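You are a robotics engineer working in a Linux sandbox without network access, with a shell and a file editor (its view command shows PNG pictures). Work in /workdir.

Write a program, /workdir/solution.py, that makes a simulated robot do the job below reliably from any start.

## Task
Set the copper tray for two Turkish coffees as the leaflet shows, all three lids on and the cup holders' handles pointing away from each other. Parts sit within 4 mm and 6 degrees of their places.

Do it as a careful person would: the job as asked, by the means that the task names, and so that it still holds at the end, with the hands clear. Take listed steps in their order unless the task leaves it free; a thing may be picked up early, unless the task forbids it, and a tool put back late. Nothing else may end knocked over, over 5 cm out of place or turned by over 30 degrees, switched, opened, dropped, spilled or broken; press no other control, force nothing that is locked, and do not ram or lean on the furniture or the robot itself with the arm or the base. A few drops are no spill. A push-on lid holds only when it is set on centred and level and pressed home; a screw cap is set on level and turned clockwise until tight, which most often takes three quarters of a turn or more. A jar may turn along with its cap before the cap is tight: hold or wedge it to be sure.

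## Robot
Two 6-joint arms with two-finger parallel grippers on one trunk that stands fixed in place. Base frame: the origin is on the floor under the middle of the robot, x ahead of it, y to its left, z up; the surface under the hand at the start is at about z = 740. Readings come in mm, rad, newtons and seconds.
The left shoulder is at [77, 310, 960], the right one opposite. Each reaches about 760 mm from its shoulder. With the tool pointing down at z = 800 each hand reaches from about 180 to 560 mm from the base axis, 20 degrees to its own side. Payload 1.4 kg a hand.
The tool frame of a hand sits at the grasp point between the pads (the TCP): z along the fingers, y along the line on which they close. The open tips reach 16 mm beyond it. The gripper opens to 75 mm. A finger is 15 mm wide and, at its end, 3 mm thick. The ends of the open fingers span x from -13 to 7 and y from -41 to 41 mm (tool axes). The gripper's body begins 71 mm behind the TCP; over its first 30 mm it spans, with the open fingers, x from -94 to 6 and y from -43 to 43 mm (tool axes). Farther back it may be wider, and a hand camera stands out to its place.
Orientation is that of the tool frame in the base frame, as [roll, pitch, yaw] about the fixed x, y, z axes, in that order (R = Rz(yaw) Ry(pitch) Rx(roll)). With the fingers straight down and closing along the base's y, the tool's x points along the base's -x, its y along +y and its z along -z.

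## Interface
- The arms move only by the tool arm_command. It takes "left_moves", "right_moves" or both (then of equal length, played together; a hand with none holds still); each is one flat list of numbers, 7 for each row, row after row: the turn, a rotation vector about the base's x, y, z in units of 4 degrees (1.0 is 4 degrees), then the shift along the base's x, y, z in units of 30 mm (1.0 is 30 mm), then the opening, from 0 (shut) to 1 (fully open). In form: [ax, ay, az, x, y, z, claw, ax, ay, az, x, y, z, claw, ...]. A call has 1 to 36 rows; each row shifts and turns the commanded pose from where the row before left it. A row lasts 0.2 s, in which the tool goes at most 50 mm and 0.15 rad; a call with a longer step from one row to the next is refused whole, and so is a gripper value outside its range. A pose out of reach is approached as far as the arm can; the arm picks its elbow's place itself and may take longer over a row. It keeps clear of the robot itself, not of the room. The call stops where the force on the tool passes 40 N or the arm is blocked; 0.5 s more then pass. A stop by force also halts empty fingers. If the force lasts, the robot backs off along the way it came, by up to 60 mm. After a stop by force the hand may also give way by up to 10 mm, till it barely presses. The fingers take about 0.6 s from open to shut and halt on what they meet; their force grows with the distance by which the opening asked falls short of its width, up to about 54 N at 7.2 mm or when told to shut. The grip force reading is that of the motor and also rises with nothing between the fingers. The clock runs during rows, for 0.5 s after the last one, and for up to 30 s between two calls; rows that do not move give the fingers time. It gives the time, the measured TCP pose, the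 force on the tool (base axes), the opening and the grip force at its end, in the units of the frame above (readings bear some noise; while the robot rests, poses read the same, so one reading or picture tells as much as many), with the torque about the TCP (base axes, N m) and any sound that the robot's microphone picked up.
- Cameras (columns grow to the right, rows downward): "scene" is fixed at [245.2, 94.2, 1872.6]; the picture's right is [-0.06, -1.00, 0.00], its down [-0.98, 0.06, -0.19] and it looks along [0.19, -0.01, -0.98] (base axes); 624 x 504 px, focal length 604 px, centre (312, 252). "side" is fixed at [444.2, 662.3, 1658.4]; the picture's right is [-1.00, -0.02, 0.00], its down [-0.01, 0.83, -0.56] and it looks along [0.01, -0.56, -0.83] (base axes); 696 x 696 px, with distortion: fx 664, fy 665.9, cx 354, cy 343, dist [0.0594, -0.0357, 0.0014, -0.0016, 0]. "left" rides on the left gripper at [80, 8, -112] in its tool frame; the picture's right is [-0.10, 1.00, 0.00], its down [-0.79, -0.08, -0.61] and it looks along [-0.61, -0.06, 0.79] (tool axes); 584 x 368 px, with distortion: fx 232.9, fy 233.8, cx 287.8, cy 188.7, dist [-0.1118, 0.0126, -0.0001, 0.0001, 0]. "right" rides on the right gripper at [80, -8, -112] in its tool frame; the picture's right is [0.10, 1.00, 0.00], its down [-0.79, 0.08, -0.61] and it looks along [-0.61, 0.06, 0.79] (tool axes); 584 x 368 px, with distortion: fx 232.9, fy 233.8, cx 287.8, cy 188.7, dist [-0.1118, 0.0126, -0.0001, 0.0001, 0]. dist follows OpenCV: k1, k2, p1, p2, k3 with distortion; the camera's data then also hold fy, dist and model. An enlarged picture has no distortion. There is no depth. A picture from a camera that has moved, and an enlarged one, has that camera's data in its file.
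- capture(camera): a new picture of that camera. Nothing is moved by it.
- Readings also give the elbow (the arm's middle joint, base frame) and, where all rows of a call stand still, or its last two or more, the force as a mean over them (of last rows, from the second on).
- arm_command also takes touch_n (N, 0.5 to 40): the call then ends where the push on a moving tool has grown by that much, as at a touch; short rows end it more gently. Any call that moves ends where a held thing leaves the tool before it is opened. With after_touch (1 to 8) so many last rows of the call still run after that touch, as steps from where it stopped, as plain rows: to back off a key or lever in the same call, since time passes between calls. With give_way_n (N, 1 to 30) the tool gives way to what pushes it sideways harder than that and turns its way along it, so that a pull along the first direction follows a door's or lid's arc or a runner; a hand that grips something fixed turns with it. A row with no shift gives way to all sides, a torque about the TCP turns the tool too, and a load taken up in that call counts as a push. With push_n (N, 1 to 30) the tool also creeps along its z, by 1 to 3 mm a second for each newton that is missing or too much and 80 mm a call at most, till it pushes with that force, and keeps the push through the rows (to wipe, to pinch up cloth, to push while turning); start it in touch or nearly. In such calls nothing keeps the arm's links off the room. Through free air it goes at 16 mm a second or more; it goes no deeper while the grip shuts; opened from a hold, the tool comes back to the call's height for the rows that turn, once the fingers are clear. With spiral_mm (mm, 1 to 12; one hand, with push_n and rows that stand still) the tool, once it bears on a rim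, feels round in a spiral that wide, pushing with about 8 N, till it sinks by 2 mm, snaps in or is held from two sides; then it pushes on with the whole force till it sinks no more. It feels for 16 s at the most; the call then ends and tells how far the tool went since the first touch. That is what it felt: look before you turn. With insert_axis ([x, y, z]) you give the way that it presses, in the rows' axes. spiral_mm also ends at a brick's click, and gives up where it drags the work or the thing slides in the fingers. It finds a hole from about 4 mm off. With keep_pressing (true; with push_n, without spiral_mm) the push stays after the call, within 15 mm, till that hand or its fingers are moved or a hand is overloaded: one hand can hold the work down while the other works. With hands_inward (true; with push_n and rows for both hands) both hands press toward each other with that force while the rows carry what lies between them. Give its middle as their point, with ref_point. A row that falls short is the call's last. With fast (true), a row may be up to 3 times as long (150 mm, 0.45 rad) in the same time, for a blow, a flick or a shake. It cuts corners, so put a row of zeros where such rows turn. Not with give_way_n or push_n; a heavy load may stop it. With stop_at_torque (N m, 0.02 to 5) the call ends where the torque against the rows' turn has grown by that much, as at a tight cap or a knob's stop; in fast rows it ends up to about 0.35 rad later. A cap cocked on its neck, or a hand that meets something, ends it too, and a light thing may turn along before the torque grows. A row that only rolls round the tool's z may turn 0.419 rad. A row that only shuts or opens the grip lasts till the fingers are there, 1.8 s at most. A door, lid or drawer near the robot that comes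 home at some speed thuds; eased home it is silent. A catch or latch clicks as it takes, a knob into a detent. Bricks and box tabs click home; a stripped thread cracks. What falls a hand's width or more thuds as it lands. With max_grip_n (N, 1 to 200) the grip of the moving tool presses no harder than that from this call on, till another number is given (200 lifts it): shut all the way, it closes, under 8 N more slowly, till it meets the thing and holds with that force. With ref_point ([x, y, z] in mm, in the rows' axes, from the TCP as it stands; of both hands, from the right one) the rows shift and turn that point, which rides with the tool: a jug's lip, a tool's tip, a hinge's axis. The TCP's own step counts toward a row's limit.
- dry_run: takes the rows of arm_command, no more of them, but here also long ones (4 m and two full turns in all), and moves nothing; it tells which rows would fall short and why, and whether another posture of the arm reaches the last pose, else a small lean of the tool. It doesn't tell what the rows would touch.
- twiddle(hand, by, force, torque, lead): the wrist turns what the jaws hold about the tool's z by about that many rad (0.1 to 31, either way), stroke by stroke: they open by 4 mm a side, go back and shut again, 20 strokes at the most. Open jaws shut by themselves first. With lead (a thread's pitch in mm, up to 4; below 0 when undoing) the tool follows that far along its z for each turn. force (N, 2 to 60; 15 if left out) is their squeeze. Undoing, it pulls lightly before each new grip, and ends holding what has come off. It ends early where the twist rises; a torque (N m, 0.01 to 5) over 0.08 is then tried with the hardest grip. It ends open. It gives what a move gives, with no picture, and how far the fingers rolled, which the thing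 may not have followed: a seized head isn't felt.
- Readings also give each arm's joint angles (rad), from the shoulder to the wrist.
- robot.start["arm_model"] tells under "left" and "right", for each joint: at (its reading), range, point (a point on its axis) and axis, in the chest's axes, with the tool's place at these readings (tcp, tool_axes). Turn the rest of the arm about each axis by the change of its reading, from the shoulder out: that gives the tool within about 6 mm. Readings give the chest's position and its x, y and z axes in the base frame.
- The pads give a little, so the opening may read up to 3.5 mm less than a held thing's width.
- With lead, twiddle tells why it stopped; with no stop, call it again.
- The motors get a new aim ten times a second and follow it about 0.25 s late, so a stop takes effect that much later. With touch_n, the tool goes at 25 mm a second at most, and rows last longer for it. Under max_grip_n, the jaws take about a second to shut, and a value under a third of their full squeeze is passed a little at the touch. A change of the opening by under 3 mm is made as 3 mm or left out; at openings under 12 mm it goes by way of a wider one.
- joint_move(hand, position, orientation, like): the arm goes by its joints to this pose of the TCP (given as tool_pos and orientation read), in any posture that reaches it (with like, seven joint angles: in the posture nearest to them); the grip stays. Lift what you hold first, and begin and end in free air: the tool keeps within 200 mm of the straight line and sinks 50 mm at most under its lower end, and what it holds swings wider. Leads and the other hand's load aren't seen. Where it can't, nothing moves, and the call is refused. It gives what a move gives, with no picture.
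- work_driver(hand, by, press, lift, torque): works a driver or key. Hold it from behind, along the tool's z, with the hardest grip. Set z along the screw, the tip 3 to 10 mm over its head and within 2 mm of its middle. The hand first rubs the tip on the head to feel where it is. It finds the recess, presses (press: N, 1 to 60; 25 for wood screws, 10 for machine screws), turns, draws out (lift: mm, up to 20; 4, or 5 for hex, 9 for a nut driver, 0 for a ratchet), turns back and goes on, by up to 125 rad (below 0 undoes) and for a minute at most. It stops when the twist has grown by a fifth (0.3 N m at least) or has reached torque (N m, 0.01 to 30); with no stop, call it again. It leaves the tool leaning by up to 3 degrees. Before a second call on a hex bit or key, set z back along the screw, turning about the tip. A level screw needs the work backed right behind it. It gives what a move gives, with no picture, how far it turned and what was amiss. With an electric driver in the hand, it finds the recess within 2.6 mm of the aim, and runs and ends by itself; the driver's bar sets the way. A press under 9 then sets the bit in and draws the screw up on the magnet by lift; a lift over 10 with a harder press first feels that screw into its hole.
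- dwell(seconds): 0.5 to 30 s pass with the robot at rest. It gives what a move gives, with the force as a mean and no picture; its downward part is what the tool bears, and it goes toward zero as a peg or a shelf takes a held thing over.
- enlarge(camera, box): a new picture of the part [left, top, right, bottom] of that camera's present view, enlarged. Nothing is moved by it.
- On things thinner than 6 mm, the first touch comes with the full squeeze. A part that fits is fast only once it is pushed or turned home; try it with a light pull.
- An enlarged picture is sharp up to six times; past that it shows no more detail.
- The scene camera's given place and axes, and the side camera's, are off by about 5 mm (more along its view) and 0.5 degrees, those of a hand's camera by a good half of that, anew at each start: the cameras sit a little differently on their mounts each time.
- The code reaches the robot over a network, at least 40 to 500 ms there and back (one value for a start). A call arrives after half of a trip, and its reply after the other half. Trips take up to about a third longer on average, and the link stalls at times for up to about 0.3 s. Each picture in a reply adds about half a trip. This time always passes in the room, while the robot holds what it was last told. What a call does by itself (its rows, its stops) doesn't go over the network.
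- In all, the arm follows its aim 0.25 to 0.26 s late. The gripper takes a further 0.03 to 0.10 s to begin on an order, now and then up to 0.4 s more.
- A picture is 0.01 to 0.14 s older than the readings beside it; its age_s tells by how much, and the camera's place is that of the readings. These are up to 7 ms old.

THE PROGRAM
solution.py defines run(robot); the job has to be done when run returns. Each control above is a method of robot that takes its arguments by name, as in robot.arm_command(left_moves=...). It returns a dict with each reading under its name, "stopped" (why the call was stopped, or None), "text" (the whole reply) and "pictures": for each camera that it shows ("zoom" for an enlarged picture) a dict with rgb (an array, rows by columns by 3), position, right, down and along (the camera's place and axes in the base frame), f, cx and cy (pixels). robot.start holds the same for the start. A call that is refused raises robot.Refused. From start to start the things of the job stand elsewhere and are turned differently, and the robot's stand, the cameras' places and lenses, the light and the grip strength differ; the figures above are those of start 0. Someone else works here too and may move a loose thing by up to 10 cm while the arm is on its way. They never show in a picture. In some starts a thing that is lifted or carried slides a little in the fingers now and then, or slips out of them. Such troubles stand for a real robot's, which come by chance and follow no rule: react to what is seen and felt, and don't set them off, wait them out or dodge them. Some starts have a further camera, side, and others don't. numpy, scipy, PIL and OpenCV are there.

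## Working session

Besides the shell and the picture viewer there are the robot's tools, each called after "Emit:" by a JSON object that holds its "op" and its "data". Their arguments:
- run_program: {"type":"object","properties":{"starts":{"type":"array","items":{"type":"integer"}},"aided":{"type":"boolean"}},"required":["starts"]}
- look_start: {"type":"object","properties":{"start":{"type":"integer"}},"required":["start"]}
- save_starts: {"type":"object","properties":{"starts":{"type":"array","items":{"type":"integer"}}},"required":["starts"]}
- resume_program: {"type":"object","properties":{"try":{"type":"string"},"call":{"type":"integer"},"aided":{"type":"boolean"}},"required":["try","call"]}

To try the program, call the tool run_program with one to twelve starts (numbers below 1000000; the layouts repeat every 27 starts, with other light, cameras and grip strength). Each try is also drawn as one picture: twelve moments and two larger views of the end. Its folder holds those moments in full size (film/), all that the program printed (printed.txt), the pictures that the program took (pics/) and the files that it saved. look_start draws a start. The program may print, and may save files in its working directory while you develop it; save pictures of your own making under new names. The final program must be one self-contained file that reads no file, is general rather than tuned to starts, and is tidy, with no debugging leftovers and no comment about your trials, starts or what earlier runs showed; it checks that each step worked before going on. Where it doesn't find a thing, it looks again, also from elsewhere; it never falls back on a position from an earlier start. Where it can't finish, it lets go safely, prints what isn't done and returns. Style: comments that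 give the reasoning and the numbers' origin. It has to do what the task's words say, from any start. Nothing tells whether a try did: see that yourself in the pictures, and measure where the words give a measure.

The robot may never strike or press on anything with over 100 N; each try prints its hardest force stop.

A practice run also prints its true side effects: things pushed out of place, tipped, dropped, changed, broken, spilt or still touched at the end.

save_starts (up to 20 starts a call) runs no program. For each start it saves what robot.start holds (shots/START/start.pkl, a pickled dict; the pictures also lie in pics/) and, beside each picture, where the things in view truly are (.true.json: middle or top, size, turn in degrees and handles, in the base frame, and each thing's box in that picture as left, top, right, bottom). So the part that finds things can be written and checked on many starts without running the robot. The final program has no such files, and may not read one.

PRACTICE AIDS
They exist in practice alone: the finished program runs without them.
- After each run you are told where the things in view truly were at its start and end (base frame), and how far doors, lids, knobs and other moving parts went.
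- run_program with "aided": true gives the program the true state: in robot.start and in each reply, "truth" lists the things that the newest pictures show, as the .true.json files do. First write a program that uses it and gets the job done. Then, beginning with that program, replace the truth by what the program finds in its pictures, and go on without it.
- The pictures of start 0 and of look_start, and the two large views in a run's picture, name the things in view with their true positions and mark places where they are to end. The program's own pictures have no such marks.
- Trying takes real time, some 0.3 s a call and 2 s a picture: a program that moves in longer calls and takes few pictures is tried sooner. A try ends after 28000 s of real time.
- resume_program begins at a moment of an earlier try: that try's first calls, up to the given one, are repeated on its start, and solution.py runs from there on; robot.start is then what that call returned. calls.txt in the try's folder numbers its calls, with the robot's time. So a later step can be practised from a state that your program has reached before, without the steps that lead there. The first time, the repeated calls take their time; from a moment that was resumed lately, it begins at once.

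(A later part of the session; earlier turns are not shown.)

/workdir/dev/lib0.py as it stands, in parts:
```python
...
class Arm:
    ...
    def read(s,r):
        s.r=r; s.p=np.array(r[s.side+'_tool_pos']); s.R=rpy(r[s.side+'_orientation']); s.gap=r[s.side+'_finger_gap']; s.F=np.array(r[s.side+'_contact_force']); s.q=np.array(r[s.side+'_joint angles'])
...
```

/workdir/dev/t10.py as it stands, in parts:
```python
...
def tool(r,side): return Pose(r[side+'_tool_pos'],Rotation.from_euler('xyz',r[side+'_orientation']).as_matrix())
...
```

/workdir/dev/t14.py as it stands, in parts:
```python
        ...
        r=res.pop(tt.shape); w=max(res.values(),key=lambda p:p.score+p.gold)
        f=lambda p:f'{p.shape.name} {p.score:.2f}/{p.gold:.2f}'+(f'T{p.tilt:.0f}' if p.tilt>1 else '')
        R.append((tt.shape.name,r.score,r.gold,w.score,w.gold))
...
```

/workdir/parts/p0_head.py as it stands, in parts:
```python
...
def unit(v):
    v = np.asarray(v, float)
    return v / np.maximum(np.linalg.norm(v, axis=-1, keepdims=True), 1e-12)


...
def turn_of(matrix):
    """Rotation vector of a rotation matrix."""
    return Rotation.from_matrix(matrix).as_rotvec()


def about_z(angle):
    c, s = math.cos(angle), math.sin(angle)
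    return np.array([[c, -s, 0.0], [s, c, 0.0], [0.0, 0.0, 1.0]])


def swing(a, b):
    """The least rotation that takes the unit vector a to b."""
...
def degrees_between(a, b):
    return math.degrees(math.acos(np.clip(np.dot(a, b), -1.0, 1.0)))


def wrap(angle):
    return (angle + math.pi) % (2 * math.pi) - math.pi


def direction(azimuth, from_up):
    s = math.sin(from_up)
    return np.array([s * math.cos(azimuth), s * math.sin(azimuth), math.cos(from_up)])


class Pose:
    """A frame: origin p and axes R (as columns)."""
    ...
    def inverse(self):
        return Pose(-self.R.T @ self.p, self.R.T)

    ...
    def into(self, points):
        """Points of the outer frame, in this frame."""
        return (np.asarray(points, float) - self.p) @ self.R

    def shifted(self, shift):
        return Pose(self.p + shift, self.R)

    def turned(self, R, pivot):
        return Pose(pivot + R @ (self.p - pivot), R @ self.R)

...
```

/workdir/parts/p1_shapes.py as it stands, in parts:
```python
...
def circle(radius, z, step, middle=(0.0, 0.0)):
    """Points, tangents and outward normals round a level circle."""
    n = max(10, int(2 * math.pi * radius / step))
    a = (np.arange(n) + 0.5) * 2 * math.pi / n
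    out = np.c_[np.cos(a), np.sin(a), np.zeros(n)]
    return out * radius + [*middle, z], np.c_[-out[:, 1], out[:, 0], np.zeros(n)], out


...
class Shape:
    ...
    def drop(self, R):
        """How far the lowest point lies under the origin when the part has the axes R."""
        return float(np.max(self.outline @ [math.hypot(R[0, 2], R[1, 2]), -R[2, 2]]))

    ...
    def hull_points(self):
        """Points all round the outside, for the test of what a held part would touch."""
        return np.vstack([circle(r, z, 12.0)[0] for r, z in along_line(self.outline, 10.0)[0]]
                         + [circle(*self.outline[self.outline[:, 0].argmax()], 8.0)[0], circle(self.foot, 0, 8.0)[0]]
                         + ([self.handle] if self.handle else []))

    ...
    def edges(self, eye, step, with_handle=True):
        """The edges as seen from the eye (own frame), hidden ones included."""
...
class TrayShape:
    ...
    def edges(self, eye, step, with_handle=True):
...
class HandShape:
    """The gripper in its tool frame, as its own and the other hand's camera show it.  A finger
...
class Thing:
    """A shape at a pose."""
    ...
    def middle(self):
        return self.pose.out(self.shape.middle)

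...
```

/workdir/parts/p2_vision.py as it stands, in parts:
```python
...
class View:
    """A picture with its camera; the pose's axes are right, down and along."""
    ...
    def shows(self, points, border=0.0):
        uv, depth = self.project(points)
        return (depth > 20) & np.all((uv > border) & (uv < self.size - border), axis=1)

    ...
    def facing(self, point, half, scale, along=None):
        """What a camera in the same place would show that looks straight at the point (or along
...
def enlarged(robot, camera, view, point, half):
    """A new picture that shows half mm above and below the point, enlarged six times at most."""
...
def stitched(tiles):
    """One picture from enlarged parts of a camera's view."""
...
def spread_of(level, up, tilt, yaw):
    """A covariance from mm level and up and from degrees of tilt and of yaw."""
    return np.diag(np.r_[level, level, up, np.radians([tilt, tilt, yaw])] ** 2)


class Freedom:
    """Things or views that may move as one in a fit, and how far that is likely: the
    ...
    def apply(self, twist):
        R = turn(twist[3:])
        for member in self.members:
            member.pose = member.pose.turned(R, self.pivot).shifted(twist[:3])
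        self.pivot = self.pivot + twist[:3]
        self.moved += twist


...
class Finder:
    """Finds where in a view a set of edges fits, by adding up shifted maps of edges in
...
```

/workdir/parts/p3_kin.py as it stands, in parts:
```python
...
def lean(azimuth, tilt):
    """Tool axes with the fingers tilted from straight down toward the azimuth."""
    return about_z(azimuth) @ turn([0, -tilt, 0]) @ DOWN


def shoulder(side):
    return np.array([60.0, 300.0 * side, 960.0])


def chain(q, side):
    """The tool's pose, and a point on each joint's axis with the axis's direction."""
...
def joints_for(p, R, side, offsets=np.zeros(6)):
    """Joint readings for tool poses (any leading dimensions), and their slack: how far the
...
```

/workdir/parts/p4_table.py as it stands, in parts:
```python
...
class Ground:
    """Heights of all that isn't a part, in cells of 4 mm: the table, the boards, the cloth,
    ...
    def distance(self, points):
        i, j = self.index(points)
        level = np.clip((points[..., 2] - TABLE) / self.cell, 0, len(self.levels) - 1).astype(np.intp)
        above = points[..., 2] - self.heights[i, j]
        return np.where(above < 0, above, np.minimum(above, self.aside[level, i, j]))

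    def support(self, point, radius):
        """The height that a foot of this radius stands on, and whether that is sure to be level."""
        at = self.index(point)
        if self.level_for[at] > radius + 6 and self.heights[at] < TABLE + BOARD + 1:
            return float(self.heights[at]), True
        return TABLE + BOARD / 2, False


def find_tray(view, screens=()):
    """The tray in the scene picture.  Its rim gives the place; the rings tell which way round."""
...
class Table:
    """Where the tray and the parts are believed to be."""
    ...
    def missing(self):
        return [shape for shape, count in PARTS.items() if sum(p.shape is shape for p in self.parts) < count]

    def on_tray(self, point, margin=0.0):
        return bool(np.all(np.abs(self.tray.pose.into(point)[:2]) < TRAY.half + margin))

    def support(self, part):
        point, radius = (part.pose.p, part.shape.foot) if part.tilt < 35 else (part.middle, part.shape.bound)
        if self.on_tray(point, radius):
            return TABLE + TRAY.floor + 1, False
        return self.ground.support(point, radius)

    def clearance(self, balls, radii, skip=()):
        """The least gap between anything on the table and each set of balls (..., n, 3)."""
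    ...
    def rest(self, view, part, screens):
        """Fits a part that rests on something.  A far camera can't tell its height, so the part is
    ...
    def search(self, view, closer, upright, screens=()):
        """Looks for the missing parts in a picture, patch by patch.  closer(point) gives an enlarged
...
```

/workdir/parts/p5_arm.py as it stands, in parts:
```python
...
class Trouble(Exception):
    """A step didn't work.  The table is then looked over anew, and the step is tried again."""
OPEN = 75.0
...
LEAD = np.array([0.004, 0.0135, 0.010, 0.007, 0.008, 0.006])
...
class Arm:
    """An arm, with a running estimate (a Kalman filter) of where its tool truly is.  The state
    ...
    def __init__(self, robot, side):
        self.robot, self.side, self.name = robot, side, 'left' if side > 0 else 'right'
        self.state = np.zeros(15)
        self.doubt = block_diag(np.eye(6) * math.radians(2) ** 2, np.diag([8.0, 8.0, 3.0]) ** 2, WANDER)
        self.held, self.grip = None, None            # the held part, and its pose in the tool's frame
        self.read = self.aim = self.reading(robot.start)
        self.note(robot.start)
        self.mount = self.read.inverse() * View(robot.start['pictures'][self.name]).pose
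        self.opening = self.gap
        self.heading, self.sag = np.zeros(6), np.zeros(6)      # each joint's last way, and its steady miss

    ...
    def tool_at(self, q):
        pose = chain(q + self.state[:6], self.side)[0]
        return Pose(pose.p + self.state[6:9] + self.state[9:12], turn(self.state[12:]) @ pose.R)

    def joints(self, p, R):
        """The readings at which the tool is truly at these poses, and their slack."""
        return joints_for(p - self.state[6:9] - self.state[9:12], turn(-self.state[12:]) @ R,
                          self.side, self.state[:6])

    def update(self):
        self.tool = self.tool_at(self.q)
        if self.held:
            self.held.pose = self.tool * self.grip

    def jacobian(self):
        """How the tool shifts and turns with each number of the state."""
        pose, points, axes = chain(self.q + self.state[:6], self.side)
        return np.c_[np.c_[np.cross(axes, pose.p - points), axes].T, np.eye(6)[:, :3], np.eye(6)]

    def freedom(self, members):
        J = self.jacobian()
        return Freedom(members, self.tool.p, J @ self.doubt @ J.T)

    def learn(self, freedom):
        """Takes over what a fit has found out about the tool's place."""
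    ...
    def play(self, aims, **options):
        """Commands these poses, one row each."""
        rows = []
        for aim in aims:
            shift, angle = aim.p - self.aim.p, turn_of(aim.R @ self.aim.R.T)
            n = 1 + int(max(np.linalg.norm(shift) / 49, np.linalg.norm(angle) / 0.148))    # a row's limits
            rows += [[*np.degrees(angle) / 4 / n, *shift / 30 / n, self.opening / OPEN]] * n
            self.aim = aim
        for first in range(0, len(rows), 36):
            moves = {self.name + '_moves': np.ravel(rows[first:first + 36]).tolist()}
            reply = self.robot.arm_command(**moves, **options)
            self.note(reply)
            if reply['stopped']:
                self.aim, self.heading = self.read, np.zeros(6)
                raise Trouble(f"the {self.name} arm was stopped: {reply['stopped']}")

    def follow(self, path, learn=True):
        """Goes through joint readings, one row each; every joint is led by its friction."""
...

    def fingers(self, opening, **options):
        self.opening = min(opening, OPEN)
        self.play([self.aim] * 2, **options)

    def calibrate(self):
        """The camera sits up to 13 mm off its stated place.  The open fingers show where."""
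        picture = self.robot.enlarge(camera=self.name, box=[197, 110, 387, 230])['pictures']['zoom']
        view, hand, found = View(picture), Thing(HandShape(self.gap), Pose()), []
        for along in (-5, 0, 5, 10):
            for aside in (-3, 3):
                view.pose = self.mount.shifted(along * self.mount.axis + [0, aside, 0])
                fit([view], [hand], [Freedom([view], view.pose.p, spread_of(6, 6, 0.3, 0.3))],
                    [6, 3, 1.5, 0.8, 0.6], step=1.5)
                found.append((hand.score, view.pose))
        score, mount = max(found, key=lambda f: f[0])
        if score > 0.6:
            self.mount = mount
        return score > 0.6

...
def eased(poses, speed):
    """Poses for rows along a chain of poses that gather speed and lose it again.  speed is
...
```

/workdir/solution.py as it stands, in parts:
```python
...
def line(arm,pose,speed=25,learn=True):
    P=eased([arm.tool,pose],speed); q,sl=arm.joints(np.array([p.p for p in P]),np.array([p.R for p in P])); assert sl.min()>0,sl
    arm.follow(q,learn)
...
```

```bash
cd /workdir && python - <<'E'
s=open('parts/p5_arm.py').read()
s=s.replace('''    def fingers(self, opening, **options):''','''    def line(self, goal, speed, learn=True):
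        """Takes the tool straight to a true pose."""
        self.follow(self.readings_for(eased([self.tool, goal], speed)), learn)

    def readings_for(self, poses):
        q = self.joints(np.array([pose.p for pose in poses]), np.array([pose.R for pose in poses]))[0]
        return np.clip(q, LOW + 0.01, HIGH - 0.01)

    def trim(self, point, shift, angle):
        """Shifts a point that rides with the tool by a few mm, level.  Shoulder and elbow stay: they
        stick and then jump by 3 mm.  A single step swings on, so 0.6 of the lead is enough."""
        J = self.jacobian()[:, :6]
        J[:3] += np.cross(J[3:].T, point - self.tool.p).T
        weights, free = np.array([1, 1, 0.1, 20, 20, 20]), [0, 3, 4, 5]
        J = J * weights[:, None]
        step = np.zeros(6)
        step[free] = np.linalg.lstsq(J[:, free], np.r_[shift[:2], 0, angle] * weights, rcond=None)[0]
        worth = np.abs(step) * np.linalg.norm(J, axis=0) > 0.3
        self.heading = np.where(worth, np.sign(step), self.heading)
        q = np.where(worth, self.q + step + self.sag + 0.6 * self.heading * LEAD,
                     joints_for(self.aim.p, self.aim.R, self.side)[0])
        self.play([chain(q, self.side)[0]] * 2)

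    def fingers(self, opening, **options):''')
s=s.replace('''        self.opening = self.gap
''','''        self.opening, self.parked, self.aligned = self.gap, False, False
''')
s=s.replace('''        rows = []
        for aim in aims:
            shift''','''        rows, self.parked = [], False
        for aim in aims:
            shift''')
open('parts/p5_arm.py','w').write(s)
E
cat > parts/p6_plan.py <<'E'


# ------------------------------------------------------------------ choosing grasps and ways

class Hold:
    """How a part is held: at a point of its frame, where it is so wide, and with that point so far
    along the tool's z.  The fingers close along the part's y and open by room to each side."""

    def __init__(self, point, width, along, room):
        self.point, self.width, self.along, self.room = np.array(point, float), width, along, room

    def opening(self, share=1.0):
        return min(OPEN, self.width + 2 * self.room * share)


HOLDS = {
    # Vessels are held by the rim.  Only 19 mm of a cup stand out of its holder.
    BOWL: Hold([0, 0, 43], 59.7, 2, 9), GLASS: Hold([0, 0, 70], 45.6, -4, 10),
    HOLDER: Hold([0, 0, 41], 54.0, 2, 9), CUP: Hold([0, 0, 44], 50.6, 3, 10),
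    # Lids are held by the knob.
    BOWL_LID: Hold([0, 0, 46], 11.4, 6, 12), CUP_LID: Hold([0, 0, 35], 11.4, 6, 12),
    # A saucer is wider than the hand opens: one fingertip goes into its well, the other outside the rim.
    SAUCER: Hold([0, 31.8, 3.5], 27.0, HandShape.tip, 7)}
TURNS = np.array([about_z(a) for a in np.radians(np.arange(0, 360, 10))])
HOVER = 55.0         # the first look at a part or a seat is from this far
RELAY = 8.0          # the cost of setting a part down on the way


def grips_of(shape, upright):
    """Poses of the tool in the part's frame, with the hand leaning by various angles."""
    hold, grips = HOLDS[shape], []
    limit = 45 if shape is SAUCER else 60 if upright else 150
    for tilt in np.radians(np.arange(-limit, limit + 1, 15 if not upright else 7.5)):
        R = lean(0, tilt)
        if shape is SAUCER:            # the tip's lower corner has to be in the well
            pad = [0.5 + 5 * np.clip(3 * tilt, -1, 1), 0, hold.along]
            grips += [Pose(hold.point * [1, sign, 1] - R @ pad, R) for sign in (1, -1)]
        else:                          # from the side, the glass is taken nearer to its middle
            lower = 18 * abs(math.sin(tilt)) * (shape is GLASS)
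            grips.append(Pose(hold.point - lower * UP - R @ [-1, 0, hold.along], R))
    return grips


def away(R):
    """The way in which the empty hand comes to a part and leaves it: half up, half along the fingers."""
    return unit(UP - R[..., 2])


def grasp_costs(table, arm, part, pose, grips, opening, turns=TURNS):
    """How awkward it is to hold the part at that pose, for each grip and each turn of the grip
    about the part's axis.  Infinite where the arm doesn't reach or the hand would touch."""
    R = pose.R @ turns @ np.array([grip.R for grip in grips])[:, None]
    p = pose.out(np.einsum('tij,gj->gti', turns, np.array([grip.p for grip in grips])))
    ways = np.stack([0 * p] + [away(R) * d for d in (12, 30, HOVER)] + [0 * p + UP * d for d in (15, 35)])
    slack = arm.joints(p + ways, np.broadcast_to(R, (len(ways), *R.shape)))[1].min(axis=0)
    balls = HandShape(opening).balls(arm.mount.p)
    gap = np.where((slack > 0.04) & (R[..., 2, 2] < -0.3), np.inf, -1.0)
    for way in ways:
        good = gap > 1
        if good.any():
            centres = (p + way)[good, None] + balls[:, :3] @ R[good].transpose(0, 2, 1)
            gap[good] = np.minimum(gap[good], table.clearance(centres, balls[:, 3], [part]))
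            if way is not ways[0] and way.any():
                continue
            own = pose.into(centres[:, balls[:, 2] < -25])       # the hand's body against the part itself
            gap[good] = np.minimum(gap[good], 8 + (part.shape.distance(own, False) - balls[balls[:, 2] < -25, 3]).min(axis=1))
    if part.shape is HOLDER:           # the fingers stay 45 degrees away from the handle
        gap[np.abs(R[..., 1] @ pose.R[:, 0]) > 0.71] = -1
    tilt = np.arccos(np.clip(-R[..., 2, 2], -1, 1))
    cost = ((tilt / 0.75) ** 2 + (np.maximum(14 - gap, 0) / 7) ** 2 + (np.maximum(0.3 - slack, 0) / 0.18) ** 2
            + (np.maximum(5 - gap, 0) / 2) ** 2)
    return np.where(gap > 1, cost, np.inf)


def free_spots(table, part):
    """Level places near the robot with room for the part and the fingers, well apart."""
    x, y = np.mgrid[240:580:20, -380:381:20].reshape(2, -1)
    points = np.c_[x, y, np.full(len(x), TABLE)].astype(float)
    room = np.full(len(points), 110.0)
    for other in table.parts:
        if other is not part:
            room = np.minimum(room, np.linalg.norm((points - other.middle)[:, :2], axis=1) - other.shape.bound)
    spots = []
    for k in np.argsort(-room + 0.2 * np.abs(x - 340), kind='stable'):
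        point, radius = points[k], part.shape.bound
        point[2], level = table.ground.support(point, radius)
        if (level and room[k] > radius + 20 and not table.on_tray(point, radius + 10) and len(spots) < 9
                and all(np.linalg.norm(point - spot) > 100 for spot in spots)):
            spots.append(point)
    return spots


def relay_poses(table, part):
    """Ways to set the part down on the table: standing, or lying as it does, turned any way."""
    poses = []
    for spot in free_spots(table, part):
        poses.append(Pose(spot))
        if part.tilt > 45:
            for R in TURNS[::4]:
                pose = Pose(R=R @ part.pose.R)
                poses.append(pose.shifted([*(spot - pose.out(part.shape.middle))[:2], spot[2] + part.shape.drop(pose.R)]))
    return poses


class Move:
    """One carrying of a part: the arm, its grip, and a place on the table (None for the seat)."""

    def __init__(self, cost, part, arm=None, grip=None, relay=None):
        self.cost, self.part, self.arm, self.grip, self.relay = cost, part, arm, grip, relay


def first_move(table, arms, part, goal, relays=True):
    """The first move of the least awkward way to bring a part to the goal.  A part that lies, or
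    that no one grasp takes to its seat, is set down on the table once or twice on the way."""
    grips, hold = grips_of(part.shape, part.tilt < 45), HOLDS[part.shape]

    def costs(pose, share):
        return np.array([grasp_costs(table, arm, part, pose, grips, hold.opening(share)) for arm in arms])

    def kept(cost):
        """A round part may be let go with any turn; a holder keeps the turn it is taken with."""
        return cost if part.shape is HOLDER else cost.min(axis=-1, keepdims=True)

    def move(total, relay):
        a, g, t = np.unravel_index(total.argmin(), total.shape)
        return Move(total.min(), part, arms[a], Pose(R=TURNS[t]) * grips[g], relay)
    take, put = costs(part.pose, 1.0), kept(costs(goal, 0.6))
    best = move(take + put, None)
    if best.cost < RELAY + 2 or not relays or not np.isfinite(take).any():
        return best
    poses, stops = [], []
    for pose in relay_poses(table, part):
        cost = costs(pose, 1.0)
        for t in range(0, len(TURNS), 3) if part.shape is HOLDER and pose.axis[2] > 0.99 else [0]:
            poses.append(pose * Pose(R=TURNS[t]))
            stops.append(kept(np.roll(cost, -t, axis=-1)))
    if not stops:
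        return best
    flat = np.array(stops).reshape(len(stops), -1)
    onward = RELAY + (flat + put.ravel()).min(axis=1)
    onward = np.minimum(onward, [RELAY + ((flat + stop).min(axis=1) + onward).min() for stop in flat])
    return min([best] + [move(take + stop + rest, pose) for pose, stop, rest in zip(poses, stops, onward)],
               key=lambda m: m.cost)


def raised(arm, pose, height):
    """The pose lifted to that height, and drawn toward the shoulder where it would be out of reach."""
    if height <= pose.p[2]:
        return pose
    inward = unit((shoulder(arm.side) - pose.p) * [1, 1, 0])
    p = np.array([*pose.p[:2], height]) + np.arange(0, 160, 10)[:, None] * inward
    slack = arm.joints(p, np.broadcast_to(pose.R, (len(p), 3, 3)))[1]
    return Pose(p[np.argmax(np.minimum(slack, 0.04))], pose.R)


def way_to(table, arm, goal):
    """Rows of joint readings from the present pose up, across and down to the goal, as low as
    leaves 20 mm of room.  The joints turn evenly on the way across, so all of it is in reach."""
    balls = HandShape(max(arm.gap, arm.opening)).balls(arm.mount.p)
    if arm.held:
        load = arm.grip.out(arm.held.shape.hull_points())
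        balls = np.vstack([balls, np.c_[load, np.zeros(len(load))]])

    def room(poses):
        if table is None:
            return math.inf
        return table.clearance(np.array([pose.out(balls[:, :3]) for pose in poses]), balls[:, 3], [arm.held]).min()
    wanted, ways = min(20, room([arm.tool, goal]) - 2), []
    for height in np.arange(min(arm.tool.p[2], goal.p[2]), 1030, 15):
        first, last = raised(arm, arm.tool, height), raised(arm, goal, height)
        across = []
        for share, q in zip(np.linspace(0, 1, 24), np.linspace(*arm.readings_for([first, last]), 24)):
            pose = arm.tool_at(q)
            if arm.held:               # the load doesn't swing out of its tilt
                axis = unit(((1 - share) * first.R + share * last.R) @ arm.grip.axis)
                level = pose.turned(swing(pose.R @ arm.grip.axis, axis), pose.p)
                pose = level if axis[2] > 0.9 and arm.joints(level.p, level.R)[1] > 0 else pose
            across.append(raised(arm, pose, height))
        legs = [[arm.tool, first], across, [last, goal]]
        gap = min(room([pose for leg in legs for pose in eased(leg, 15)]) - wanted, room(across[5:-5]) - 20)
        ways.append((gap, legs))
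        if gap >= 0:
            break
    legs = max(ways, key=lambda way: way[0])[1]
    return arm.readings_for([pose for leg in legs for pose in eased(leg, 28 if arm.held else 40)])
E
cat > parts/p7_job.py <<'E'


# ------------------------------------------------------------------ the job

class Seat:
    """A place of the leaflet: on a ring of the tray, or on the part of another seat."""

    def __init__(self, table, shape, ring, below=None, height=TRAY.floor):
        self.table, self.shape, self.ring, self.below, self.height = table, shape, ring, below, height
        self.part = None

    @property
    def base(self):
        return self.below.part if self.below else self.table.tray

    @property
    def pose(self):
        """The holders' handles point along the tray, away from its middle."""
        x, y, _ = TRAY.rings[self.ring]
        p = self.base.pose.out([0, 0, self.height] if self.below else [x, y, self.height])
        return Pose(p, about_z(self.table.tray.pose.yaw + math.pi * (x < 0)))


def leaflet_steps(table):
    """The seats of the leaflet's steps 2 to 8; the tray of step 1 lies ready."""
    bowl = [Seat(table, BOWL, 'bowl')]
    saucers = [Seat(table, SAUCER, 'saucer' + end) for end in '-+']

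    def onto(seats, shape, height):
        return [Seat(table, shape, seat.ring, seat, height) for seat in seats]
    holders = onto(saucers, HOLDER, 3.5)
    cups = onto(holders, CUP, 17.0)
    return [bowl, onto(bowl, BOWL_LID, 40.0), [Seat(table, GLASS, 'glass' + end) for end in '-+'],
            saucers, holders, cups, onto(cups, CUP_LID, 41.0)]


GRIP_FORCE = 20.0


class Job:
    def __init__(self, robot):
        self.robot, self.table, self.steps = robot, None, []
        self.arms = [Arm(robot, 1), Arm(robot, -1)]

    @property
    def seats(self):
        return [seat for step in self.steps for seat in step]

    @property
    def riders(self):
        return [seat.part for seat in self.seats if seat.part]

    # -------------------------------------------------------------- going about

    def travel(self, arm, goal):
        for other in self.arms:
            if other is not arm:
                self.park(other)
        arm.follow(way_to(self.table, arm, goal))

    def park(self, arm):
        """Beside the table, where the arm hides nothing from the scene camera."""
        if not arm.parked:
            arm.follow(way_to(self.table, arm, Pose([150, 560 * arm.side, 1000], lean(1.2 * arm.side, 0))))
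            arm.parked = True

    # -------------------------------------------------------------- looking from above

    def survey(self):
        """Finds the tray and all the parts with the scene camera."""
        for arm in self.arms:
            self.park(arm)
        wide = View(self.robot.start['pictures']['scene'])
        w, h = wide.size // 3
        view = View(stitched([self.robot.enlarge(camera='scene', box=[int(i * w), int(j * h), int(i * w + w), int(j * h + h)])
                              ['pictures']['zoom'] for i in range(3) for j in range(3)]))

        def closer(point):
            return enlarged(self.robot, 'scene', wide, point, 70)
        if self.table is None:
            self.table = Table(Ground(view), find_tray(view))
            self.steps = leaflet_steps(self.table)
        else:
            self.recheck(view, closer)
        for upright in (True, False):
            if self.table.missing():
                self.table.search(view, closer, upright)

    def recheck(self, view, closer):
        """Follows the tray, and forgets the parts that are no longer where they were."""
        table, tray = self.table, self.table.tray
        group = [tray] + self.riders
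        fit([view], group, [Freedom(group, tray.middle, spread_of(4, 0.01, 0.01, 1))], [8, 5, 3, 2], table.parts)
        for part in list(table.parts):
            zoom = closer(part.middle)
            if not zoom.shows(part.middle, 20)[0]:
                continue
            if part in group:
                continue
            table.rest(zoom, part, table.parts)
            if min(part.score, part.gold) < FOUND:
                table.parts.remove(part)

    # -------------------------------------------------------------- looking with a hand

    def look(self, arm, point, targets, coarse=False):
        """Fits all that the hand's camera sees near the point.  That tells where the tool truly is,
        how it holds its load, and where the targets are: things, each with its covariance."""
        table, views = self.table, arm.views(point, 75)
        hand, load = Thing(HandShape(arm.gap), arm.tool), [arm.held] if arm.held else []
        eye = arm.freedom([hand] + views + load)
        near = [thing for thing in table.things if thing not in load and (
            thing in targets or np.linalg.norm(thing.middle - point) < 190 + thing.shape.bound + 100 * coarse)]
        group, before = [table.tray] + self.riders, {thing: thing.pose for thing in table.things}
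        freedoms = [eye, Freedom(group, table.tray.middle, spread_of(1.5, 0.01, 0.01, 0.3))]
        for thing in near + load:
            if thing in load:
                freedoms.append(Freedom(load, arm.tool.p, targets.get(thing, spread_of(1.5, 1.5, 2.5, 2.5))))
            elif thing in targets and thing is not table.tray:
                freedoms.append(Freedom([thing], thing.middle, targets[thing]))
            elif thing not in group:
                freedoms.append(Freedom([thing], thing.middle, unsure(thing, 2)))
        screens = [hand] + near + load
        if coarse:
            self.turn_onto(eye, views[1], near, screens)
        doubt = max(math.sqrt(np.trace(f.covariance[:3, :3]) / 3 + 100 ** 2 * f.covariance[3, 3] * (f is eye))
                    for f in freedoms)
        fit(views, near + load, freedoms, np.geomspace(np.clip(2.5 * doubt, 4, 10), 1.5, 5), screens)
        agreed = sum(t.score * t.seen for t in near) / (1 + sum(t.seen for t in near)) > 0.35
        for thing, pose in before.items():
            if not (agreed and (thing in targets or thing in group or thing in load)):
                thing.pose = pose
        if not agreed:
            return not coarse and self.look(arm, point, targets, coarse=True)
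        if load:
            arm.grip = hand.pose.inverse() * arm.held.pose
        arm.learn(eye)
        for thing in near:
            if thing.seen > 40 and thing.score < 0.2:
                raise Trouble(f'a {thing.shape.name} is no longer where it was')
        return True

    @staticmethod
    def turn_onto(eye, view, things, screens):
        """An arm that hasn't looked yet is up to 30 mm off in what it sees.  This turns its camera
        till the picture roughly agrees with the map."""
        rows = np.vstack([thing.edges(view.pose.p, 4.0, screens) for thing in things])
        rows = rows[view.shows(rows[:, :3], 10)]
        if len(rows):
            finder = Finder(view.facing(rows[:, :3].mean(axis=0), 260, 1.0))
            (_, shift), roll = max(((finder.best(rows, 210, 1, roll)[0], roll) for roll in np.radians(np.arange(-7, 8))),
                                   key=lambda found: found[0][0])
            angle = finder.view.pose.R @ [*(shift[::-1] * [1, -1] / finder.view.f), -roll]
            eye.apply(np.r_[np.cross(angle, eye.pivot - view.pose.p), angle])

    def align(self, arm):
        """Before its first grasp an arm looks at its own fingers, and at the tray from two sides."""
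        toward = self.table.tray.middle - shoulder(arm.side)
        bearing = math.atan2(toward[1], toward[0])
        for reach, twist, tilt, height in ((340, 0.0, 0.0, 940), (430, -0.7 * arm.side, 0.3, 900)):
            p = shoulder(arm.side) + reach * direction(bearing + 0.25 * twist * -1, math.pi / 2)
            self.travel(arm, Pose([*p[:2], height], lean(bearing + twist, tilt)))
            arm.aligned = arm.aligned or arm.calibrate()
            if not self.look(arm, self.table.tray.middle, {}, coarse=True):
                raise Trouble("the hand's camera doesn't find the tray")

    # -------------------------------------------------------------- taking and setting down

    def choose(self, seats):
        """The next move of a step, and its seat.  Each of two like parts goes to the seat that
        suits both best."""
        parts = [part for part in self.table.parts if part.shape is seats[0].shape and part not in self.riders]
        if not parts:
            raise Trouble(f'no {seats[0].shape.name} is found')
        for relays in (False, True):
            moves = {(part, seat): first_move(self.table, self.arms, part, seat.pose, relays)
                     for part in parts for seat in seats}
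            pairs = min((list(zip(parts, order)) for order in (seats, seats[::-1])),
                        key=lambda pairs: sum(min(moves[pair].cost, 99) for pair in pairs))
            pair = min(pairs, key=lambda pair: moves[pair].cost)
            if moves[pair].cost < RELAY + 2:
                break
        if not np.isfinite(moves[pair].cost):
            raise Trouble(f'no grasp takes the {seats[0].shape.name} to its place')
        return moves[pair], pair[1]

    def find(self, arm, part, level):
        if not self.look(arm, part.middle, {part: unsure(part, level)}) or part.score < FOUND:
            raise Trouble(f'the {part.shape.name} is not where it was')

    def take(self, move):
        arm, part, hold = move.arm, move.part, HOLDS[move.part.shape]

        def over(distance):
            pose = part.pose * move.grip
            return pose.shifted(distance * away(pose.R))
        arm.opening = hold.opening()
        self.travel(arm, over(HOVER))
        self.find(arm, part, 4)
        arm.line(over(20), 12)
        self.find(arm, part, 2)
        arm.line(over(0 if part.shape is not SAUCER else 6), 7)
        self.find(arm, part, 1.5)
        for _ in range(4):
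            miss = over(0 if part.shape is not SAUCER else 6).p - arm.tool.p
            if np.linalg.norm(miss[:2]) > 1.2:
                arm.trim(arm.tool.p, miss, np.zeros(3))
            elif abs(miss[2]) > 1.5:
                arm.line(arm.tool.shifted(miss), 4)
        if part.shape is SAUCER:
            arm.line(over(0).shifted(-3 * UP), 4, learn=False)
        arm.fingers(0, max_grip_n=GRIP_FORCE)
        if not -4.5 < arm.gap - hold.width < 3:
            raise Trouble(f'the fingers closed to {arm.gap:.0f} mm on the {part.shape.name}')
        arm.held, arm.grip = part, arm.tool.inverse() * part.pose
        arm.grip.p[1] = move.grip.inverse().p[1]          # the fingers draw it to their middle
        arm.update()
        arm.line(arm.tool.shifted(25 * UP), 8)
        if not self.look(arm, part.middle, {part: spread_of(2.5, 2.5, 5, 5)}) or part.score < FOUND:
            raise Trouble(f'the {part.shape.name} does not sit in the fingers as it should')

    def put(self, arm, seat, relay):
        part, hold = arm.held, HOLDS[arm.held.shape]

        def place():
            return relay or seat.pose

        def over(height):
            """The tool's pose that has the load so high over its place."""
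            goal, now = place(), Pose(R=arm.grip.inverse().R)
            if part.shape is not HOLDER:
                R = stance @ arm.grip.R
                goal = Pose(goal.p, swing(R[:, 2], goal.axis) @ R)
            return goal.shifted(height * UP) * arm.grip.inverse()

        def look():
            targets = {} if relay else {seat.base: spread_of(1, 0.01, 0.01, 0.01)}
            if not self.look(arm, (part.pose.p + place().p) / 2 + 10 * UP, targets) or part.score < 0.35:
                raise Trouble(f'the {part.shape.name} or its place is not seen')
            return place().p - part.pose.p
        turns = TURNS[:1] if part.shape is HOLDER else TURNS
        costs = grasp_costs(self.table, arm, part, place(), [arm.grip.inverse()], hold.opening(0.6), turns)[0]
        if not np.isfinite(costs).any():
            raise Trouble(f'the {part.shape.name} cannot be set down as it is held')
        stance = place().R @ turns[costs.argmin()] @ arm.grip.R.T
        self.travel(arm, over(40))
        look()
        for attempt in range(4):
            arm.line(over(7), 8)
            for _ in range(3):
                miss = look()
                if np.linalg.norm(miss[:2]) < (3 if relay else 1):
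                    break
                for _ in range(3):
                    miss = place().p - part.pose.p
                    if np.linalg.norm(miss[:2]) > 0.7:
                        arm.trim(part.pose.p, miss, turn_of(over(0).R @ arm.tool.R.T))
            miss = place().p - part.pose.p
            arm.line(arm.tool.shifted(miss - 3 * UP), 5, learn=False)
            miss = look()
            if relay or (np.linalg.norm(miss[:2]) < 2.2 and miss[2] > -1.5):
                break
        arm.held, part.flat = None, False
        arm.fingers(hold.opening(0.6))
        arm.line(arm.tool.shifted(20 * away(arm.tool.R)), 7, learn=False)
        self.look(arm, part.middle, {part: spread_of(2, 1.5, 3, 3)} | ({} if relay else {seat.base: spread_of(1, 0.01, 0.01, 0.01)}))
        arm.line(arm.tool.shifted(25 * away(arm.tool.R)), 12)
        if not relay:
            self.confirm(seat, part)

    def confirm(self, seat, part):
        miss = part.pose.p - seat.pose.p
        print('placed', part.shape.name, miss, part.tilt, part.score, math.degrees(wrap(part.pose.yaw - seat.pose.yaw)))
        seat.part, part.flat = part, True
        top = part.pose.out(part.shape.height * UP * (part.shape in (CUP, BOWL)))
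        part.pose = Pose([*top[:2], seat.pose.p[2]], about_z(part.pose.yaw))

    def work(self):
        self.survey()
        while True:
            seats = next((open_ for step in self.steps if (open_ := [s for s in step if not s.part])), None)
            if not seats:
                break
            move, seat = self.choose(seats)
            if not move.arm.aligned:
                self.align(move.arm)
                continue
            self.take(move)
            self.put(move.arm, seat, move.relay)
        for arm in self.arms:
            self.park(arm)


def unsure(part, level):
    """The covariance of a part that is known to about so many mm."""
    return spread_of(level, 0.01, 0.01, 1.5 * level) if part.flat else spread_of(level, level, 1.5 * level, 1.5 * level)


def run(robot):
    Job(robot).work()
E
cat > dev/hooks.py <<'E'


# ---- dev hooks
import time, pickle, traceback, os
np.set_printoptions(precision=1,suppress=True,linewidth=170)
def _draw(view,things,screens=(),step=3.0):
    im=view.rgb.copy()
    for t in things:
        rows=t.edges(view.pose.p,step,screens)
        if not len(rows): continue
        uv,n,sc,_=view.across(rows); uv=uv+n*(rows[:,10]*sc*(rows[:,9]==PLAIN))[:,None]
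        for (u,v),kind,ok in zip(uv,rows[:,9],view.shows(rows[:,:3])):
            if ok: cv2.circle(im,(int((u-.5)*16),int((v-.5)*16)),14,[(0,255,0),(0,0,255),(255,0,255)][int(kind)],-1,cv2.LINE_AA,4)
    return im
_N=[0]; _last={}; _calls=[0]
_fit=fit
def fit(views,things,freedoms,*a,**k):
    _fit(views,things,freedoms,*a,**k); _last.update(views=views,things=things,freedoms=freedoms,screens=a[1] if len(a)>1 else ())
    if len(views)==2:
        _N[0]+=1; os.makedirs('dbg',exist_ok=True)
        im=np.hstack([_draw(v,things,a[1]) for v in views]); cv2.imwrite(f'dbg/{_N[0]:03d}.jpg',im[...,::-1],[1,88])
        e=freedoms[0]
        print(f'   L{_N[0]} c{_calls[0]} eye',e.moved[:3],np.degrees(e.moved[3:]),'|',' '.join(f'{f.members[0].shape.name}{f.moved[:3]}{np.degrees(f.moved[3:])}' for f in freedoms[1:] if len(f.members)==1 and f.members[0] in _last.get('focus',())),'|',' '.join(f'{t.shape.name}:{t.score:.2f}/{t.seen}' for t in things if t.seen))
def _wrap(cls,name,before=None,after=None):
    f=getattr(cls,name)
    def g(self,*a,**k):
        if before: before(self,*a,**k)
        r=f(self,*a,**k)
        if after: after(self,r,*a,**k)
        return r
    setattr(cls,name,g)
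_wrap(Job,'look',lambda s,arm,point,targets,**k:_last.update(focus=list(targets)+[arm.held]))
_wrap(Job,'survey',None,lambda s,r:print(f'SURVEY c{_calls[0]} t{time.time()-_T0:.0f} tray',s.table.tray.pose.p,f'{math.degrees(s.table.tray.pose.yaw):.0f}','; '.join(f'{p.shape.name}{p.middle.round().astype(int).tolist()} {p.score:.2f}/{p.gold:.2f}'+(f' T{p.tilt:.0f}' if p.tilt>1 else '') for p in s.table.parts),'MISSING',[m.name for m in s.table.missing()]))
_wrap(Job,'choose',None,lambda s,r,seats:print(f'CHOOSE c{_calls[0]} t{time.time()-_T0:.0f}',r[0].part.shape.name,r[0].part.middle,r[0].arm.name,f'cost {r[0].cost:.1f} lean {degrees_between(r[0].grip.axis,-UP):.0f}',r[1].ring,r[0].relay and (r[0].relay.p,r[0].relay.axis)))
_wrap(Arm,'fingers',None,lambda s,r,o,**k:print('   fingers',o,'gap',s.gap))
_wrap(Arm,'calibrate',lambda s:_last.update(m=s.mount),lambda s,r:print('   mount',r,s.mount.p-_last['m'].p))
_wrap(Arm,'line',None,lambda s,r,goal,*a,**k:print('   line miss',s.tool.p-goal.p,'sag',s.sag*1e3) if VERBOSE else None)
VERBOSE=True
class _Robot:
    def __init__(s,r): s._r=r; s.start=r.start; s.Refused=r.Refused
    def __getattr__(s,n):
        f=getattr(s._r,n)
        def g(**k):
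            _calls[0]+=1; return f(**k)
        return g
_run=run
def run(robot):
    global _T0; _T0=time.time()
    try: _run(_Robot(robot))
    except Trouble: traceback.print_exc(file=__import__('sys').stdout)
    print('real time',time.time()-_T0)
E
cat > dev/build.py <<'E'
import glob,sys
def source(upto=None):
    return ''.join(open(f).read() for f in sorted(glob.glob('/workdir/parts/p*.py')) if upto is None or f.split('/')[-1]<upto)
if __name__=='__main__':
    s=source()
    if 'dev' in sys.argv:
        s+=open('/workdir/dev/hooks.py').read()+'''
_run2=run
def run(robot):
    import contextlib
    with open('log.txt','w',buffering=1) as f, contextlib.redirect_stdout(f):
        try: _run2(robot)
        except Exception: traceback.print_exc(file=f)
    print(''.join(l[:200] for l in open('log.txt') if l.startswith(('!','real','Trouble','Done','Not done')) or 'Error' in l or 'Trouble:' in l))
'''
    open('/workdir/solution.py','w').write(s); print(len(s.splitlines()),'lines')
E
python dev/build.py dev
```

```text
1670 lines
```

Emit:
{"op": "run_program", "data": {"starts": [2]}}

```text
start 2: the program ran to its end; ended at 45 s after 27 calls; force stops 0; side effects: none; picture: runs/013_start2/film.png
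truly, at the start (base frame, mm): copper coffee tray middle [465.0, 99.0, 747.0], turned -173.0 degrees; metal saucer middle [457.0, 310.0, 756.0], turned -90.0 degrees; cup holder middle [457.0, 433.0, 769.0], turned -37.0 degrees; porcelain cup middle [550.0, 300.0, 770.0], turned -90.0 degrees; small cup lid middle [570.0, 451.0, 770.0], turned 7.0 degrees; small water glass middle [675.0, 408.0, 784.0], turned 74.0 degrees; metal saucer middle [410.0, -197.0, 756.0], turned 17.0 degrees; cup holder middle [420.0, -303.0, 769.0], turned -88.0 degrees; porcelain cup middle [520.0, -190.0, 770.0], turned -84.0 degrees; small cup lid middle [543.0, -325.0, 770.0], turned 131.0 degrees; small water glass middle [624.0, -290.0, 784.0], turned -84.0 degrees; footed sweet bowl middle [625.0, 331.0, 770.0], turned -165.0 degrees; large sweet lid middle [597.0, -204.0, 776.0], turned 17.0 degrees; cup board middle [545.0, 355.0, 744.0], turned -90.0 degrees
truly, at the end (base frame, mm): copper coffee tray middle [465.0, 99.0, 747.0], turned -173.0 degrees; metal saucer middle [457.0, 310.0, 756.0], turned -90.0 degrees; cup holder middle [457.0, 433.0, 769.0], turned -37.0 degrees; porcelain cup middle [550.0, 300.0, 770.0], turned -90.0 degrees; small cup lid middle [570.0, 451.0, 770.0], turned 7.0 degrees; small water glass middle [675.0, 408.0, 784.0], turned 74.0 degrees; metal saucer middle [410.0, -197.0, 756.0], turned 17.0 degrees; cup holder middle [420.0, -303.0, 769.0], turned -88.0 degrees; porcelain cup middle [520.0, -190.0, 770.0], turned -84.0 degrees; small cup lid middle [543.0, -325.0, 770.0], turned 131.0 degrees; small water glass middle [624.0, -290.0, 784.0], turned -84.0 degrees; footed sweet bowl middle [625.0, 331.0, 770.0], turned -165.0 degrees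; large sweet lid middle [597.0, -204.0, 776.0], turned 17.0 degrees; cup board middle [545.0, 355.0, 744.0], turned -90.0 degrees
ValueError: all the input array dimensions except for the concatenation axis must match exactly, but along dimension 0, the array at index 0 has size 372 and the array at index 1 has size 368
```

```bash
cd /workdir && wc -l parts/*; cat runs/013_start2/log.txt | head -8; sed -i 's/np.hstack(\[_draw(v,things,a\[1\]) for v in views\])/np.hstack([cv2.resize(_draw(v,things,a[1]),(584,368)) for v in views])/' dev/hooks.py && python dev/build.py dev
```

```text
   98 parts/p0_head.py
  295 parts/p1_shapes.py
  270 parts/p2_vision.py
   58 parts/p3_kin.py
  239 parts/p4_table.py
  166 parts/p5_arm.py
  185 parts/p6_plan.py
  300 parts/p7_job.py
 1611 total
SURVEY c23 t51 tray [467.9 103.9 740. ] -173 saucer[413, -191, 755] 0.91/0.92 T1; cup[523, -185, 771] 0.91/0.91; saucer[461, 317, 756] 0.69/0.64; cup[554, 307, 771] 0.80/0.73; bowl lid[601, -199, 776] 0.81/0.63; cup lid[577, 462, 767] 0.80/0.79; cup lid[548, -322, 767] 0.77/0.86; glass[627, -285, 785] 0.75/0.70; holder[422, -289, 769] 0.64/0.72; bowl[630, 338, 770] 0.74/0.62; glass[682, 417, 781] 0.68/0.58; holder[453, 447, 769] 0.71/0.72 MISSING []
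CHOOSE c23 t52 bowl [629.7 338.  770.4] left cost 1.0 lean 30 bowl None
   mount True [ 5.7  1.6 -5.5]
Traceback (most recent call last):
  File "solution.py", line 1668, in run
    try: _run2(robot)
         ~~~~~^^^^^^^
  File "solution.py", line 1660, in run
1670 lines
```

Emit:
{"op": "run_program", "data": {"starts": [2]}}

```text
start 2: the program ran to its end; ended at 108 s after 73 calls; force stops 0; side effects: none; picture: runs/014_start2/film.png
truly, at the start (base frame, mm): copper coffee tray middle [465.0, 99.0, 747.0], turned -173.0 degrees; metal saucer middle [457.0, 310.0, 756.0], turned -90.0 degrees; cup holder middle [457.0, 433.0, 769.0], turned -37.0 degrees; porcelain cup middle [550.0, 300.0, 770.0], turned -90.0 degrees; small cup lid middle [570.0, 451.0, 770.0], turned 7.0 degrees; small water glass middle [675.0, 408.0, 784.0], turned 74.0 degrees; metal saucer middle [410.0, -197.0, 756.0], turned 17.0 degrees; cup holder middle [420.0, -303.0, 769.0], turned -88.0 degrees; porcelain cup middle [520.0, -190.0, 770.0], turned -84.0 degrees; small cup lid middle [543.0, -325.0, 770.0], turned 131.0 degrees; small water glass middle [624.0, -290.0, 784.0], turned -84.0 degrees; footed sweet bowl middle [625.0, 331.0, 770.0], turned -165.0 degrees; large sweet lid middle [597.0, -204.0, 776.0], turned 17.0 degrees; cup board middle [545.0, 355.0, 744.0], turned -90.0 degrees
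truly, at the end (base frame, mm): copper coffee tray middle [464.0, 99.0, 747.0], turned -173.0 degrees; metal saucer middle [457.0, 310.0, 756.0], turned -90.0 degrees; cup holder middle [457.0, 433.0, 769.0], turned -37.0 degrees; porcelain cup middle [550.0, 300.0, 770.0], turned -90.0 degrees; small cup lid middle [570.0, 451.0, 770.0], turned 7.0 degrees; small water glass middle [675.0, 408.0, 784.0], turned 74.0 degrees; metal saucer middle [410.0, -197.0, 756.0], turned 17.0 degrees; cup holder middle [420.0, -303.0, 769.0], turned -88.0 degrees; porcelain cup middle [520.0, -190.0, 770.0], turned -84.0 degrees; small cup lid middle [543.0, -325.0, 770.0], turned 131.0 degrees; small water glass middle [624.0, -290.0, 784.0], turned -84.0 degrees; footed sweet bowl middle [470.0, 64.0, 766.0], turned 112.0 degrees; large sweet lid middle [597.0, -204.0, 776.0], turned 17.0 degrees; sweets board middle [521.0, -245.0, 744.0], turned -84.0 degrees; coffee service leaflet middle [813.0, 75.0, 873.0], turned -89.0 degrees
<run_path>.Trouble: a saucer is no longer where it was
real time 109.35155367851257
```

```bash
cd /workdir && cat runs/014_start2/log.txt | cut -c1-260 | head -90
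```

```text
SURVEY c23 t44 tray [467.9 103.9 740. ] -173 saucer[413, -191, 755] 0.91/0.92 T1; cup[523, -185, 771] 0.91/0.91; saucer[461, 317, 756] 0.69/0.64; cup[554, 307, 771] 0.80/0.72; bowl lid[601, -199, 776] 0.81/0.63; cup lid[577, 462, 767] 0.80/0.79; cup lid[548, -
CHOOSE c23 t44 bowl [629.7 338.  770.4] left cost 1.0 lean 30 bowl None
   mount True [ 5.7  1.6 -5.5]
   L1 c27 eye [2.8 5.8 1.7] [-0.6 -0.3 -0.3] |  | tray:0.67/322 saucer:0.43/130 saucer:0.74/132 cup:0.69/93 bowl:0.48/113
   L2 c30 eye [-0.4 -0.8 -0.6] [ 0.3  0.1 -0.2] |  | tray:0.75/330 cup:0.50/96 cup:0.77/13 bowl:0.61/29
CHOOSE c30 t54 bowl [629.7 338.  770.4] left cost 1.0 lean 30 bowl None
   L3 c33 eye [ 1.1  0.4 -2. ] [-0.3  0.1 -0.2] | bowl[-0.7  0.4 -0. ][-0.  -0.  -0.4] | tray:0.59/170 saucer:0.76/19 cup:0.81/91 bowl:0.82/120 glass:0.69/156
   line miss [-1.   0.1  0.3] sag [-1.1  2.6 -3.4  1.  -1.8 -0.3]
   L4 c36 eye [ 0.3  1.9 -0.2] [-0.1 -0.   0.1] | bowl[ 0.1 -0.4 -0. ][-0.  -0.  -0.1] | tray:0.60/158 saucer:0.80/21 cup:0.80/91 bowl:0.81/125 glass:0.68/151
   line miss [ 0.3  1.6 -0.1] sag [ 0.8  0.2  1.  -1.7 -0.6 -0.4]
   L5 c39 eye [-0.   0.6 -0.2] [-0.  -0.   0.1] | bowl[-0.2  0.5 -0. ][-0.  -0.  -0.1] | tray:0.59/140 saucer:0.78/17 cup:0.79/96 cup lid:0.61/8 bowl:0.79/126 glass:0.71/125
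   fingers 0 gap 56.4
   line miss [-3.6 -1.1 -7.7] sag [-0.6 -6.   0.1 -4.4 -3.6 -0.6]
   L6 c45 eye [ 0.1  0.5 -1. ] [-0.1 -0.1  0. ] | bowl[ 0.4 -0.4 -0.5][-0.6 -0.4 -0. ] | tray:0.62/158 saucer:0.81/19 cup:0.80/91 glass:0.67/157 bowl:0.84/110
   L7 c48 eye [ 0.8  1.4 -0.6] [ 0.4 -0.2 -0.1] | tray[-0.6 -0.8  0. ][-0.  0.  0.] bowl[0.2 0.1 0.1][-0.  -0.1  0. ] | tray:0.75/241 bowl:0.82/111
   line miss [-0.2  1.5  1.3] sag [-0.1 -3.9 -4.1 -4.3 -6.6 -0.6]
   L8 c51 eye [-0.6 -0.5  0. ] [ 0.2 -0.2 -0.1] | tray[ 0.5  0.5 -0. ][-0.   0.   0.1] bowl[0.1 0.3 0.2][ 0.  0. -0.] | tray:0.73/217 bowl:0.79/111
   L9 c56 eye [-0.1  0.1 -0.2] [-0.  0.  0.] | tray[ 0.1 -0.1  0. ][ 0. -0. -0.] bowl[ 0.1 -0.1 -0.1][-0.1  0.   0. ] | tray:0.73/221 bowl:0.80/111
   line miss [-0.  -0.4  3.4] sag [-0.1 -3.9 -4.1 -4.3 -6.6 -0.6]
   L10 c59 eye [0.2 0.3 0.4] [ 0.  -0.1  0. ] | tray[-0.4 -0.4 -0. ][ 0.  0. -0.] bowl[0.3 0.6 0.4][ 0.3 -0.1  0. ] | tray:0.73/222 bowl:0.79/112
   fingers 70.5 gap 70.5
   line miss [ 2.1 -1.5  1.9] sag [-0.1 -3.9 -4.1 -4.3 -6.6 -0.6]
   L11 c63 eye [-0.3 -0.6 -0.7] [ 0.1 -0.  -0.1] | tray[0.3 0.6 0. ][-0.   0.   0.1] bowl[ 0.2  0.2 -0.4][ 0.   0.9 -0. ] | tray:0.73/224 bowl:0.79/122
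   line miss [ 1.7 -1.3  2. ] sag [-0.3 -0.2 -7.2  2.3 -5.7 -1.7]
placed bowl [0.6 0.5 0.7] 0.2858239374577485 0.7927910043056137 90.06497143008838
CHOOSE c64 t95 bowl lid [ 600.8 -199.2  776. ] right cost 1.0 lean 30 bowl None
   mount True [2.6 0.3 3.6]
   L12 c70 eye [ 2.1  9.8 -1.9] [ 0.9 -1.7 -0. ] |  | tray:0.68/236 saucer:0.70/132 cup:0.74/92 saucer:0.58/22 bowl:0.72/124
   L13 c73 eye [-1.   0.8  0.3] [-0.3 -0.2  0.2] |  | tray:0.76/258 saucer:0.16/149 cup:0.42/48 bowl:0.74/101
Traceback (most recent call last):
  File "solution.py", line 1660, in run
    try: _run(_Robot(robot))
         ~~~~^^^^^^^^^^^^^^^
  File "solution.py", line 1611, in run
    Job(robot).work()
    ~~~~~~~~~~~~~~~^^
  File "solution.py", line 1597, in work
    self.align(move.arm)
    ~~~~~~~~~~^^^^^^^^^^
  File "solution.py", line 1475, in align
    if not self.look(arm, self.table.tray.middle, {}, coarse=True):
           ~~~~~~~~~^^^^^^^^^^^^^^^^^^^^^^^^^^^^^^^^^^^^^^^^^^^^^^
  File "solution.py", line 1639, in g
    r=f(self,*a,**k)
  File "solution.py", line 1451, in look
    raise Trouble(f'a {thing.shape.name} is no longer where it was')
<run_path>.Trouble: a saucer is no longer where it was
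real time 109.35155367851257
```

```bash
cd /workdir && cat > dev/sh.py <<'E'
import sys,glob,cv2,numpy as np
d=sorted(glob.glob(f'/workdir/runs/{sys.argv[1]}*'))[-1]; half='h' in sys.argv
ns=[a for a in sys.argv[2:] if a!='h']
ims=[cv2.imread(f'{d}/dbg/{int(n):03d}.jpg') for n in ns]
for n,i in zip(ns,ims): cv2.putText(i,n,(4,18),0,.6,(255,0,255),2)
if half:
    ims=[i[:,:584] for i in ims]; ims+=[0*ims[0]]*(len(ims)%2); ims=[np.hstack(ims[k:k+2]) for k in range(0,len(ims),2)]
cv2.imwrite('/workdir/pics/a.png',np.vstack(ims))
E
python dev/sh.py 014 3 10 13
```

```text
(no output)
```

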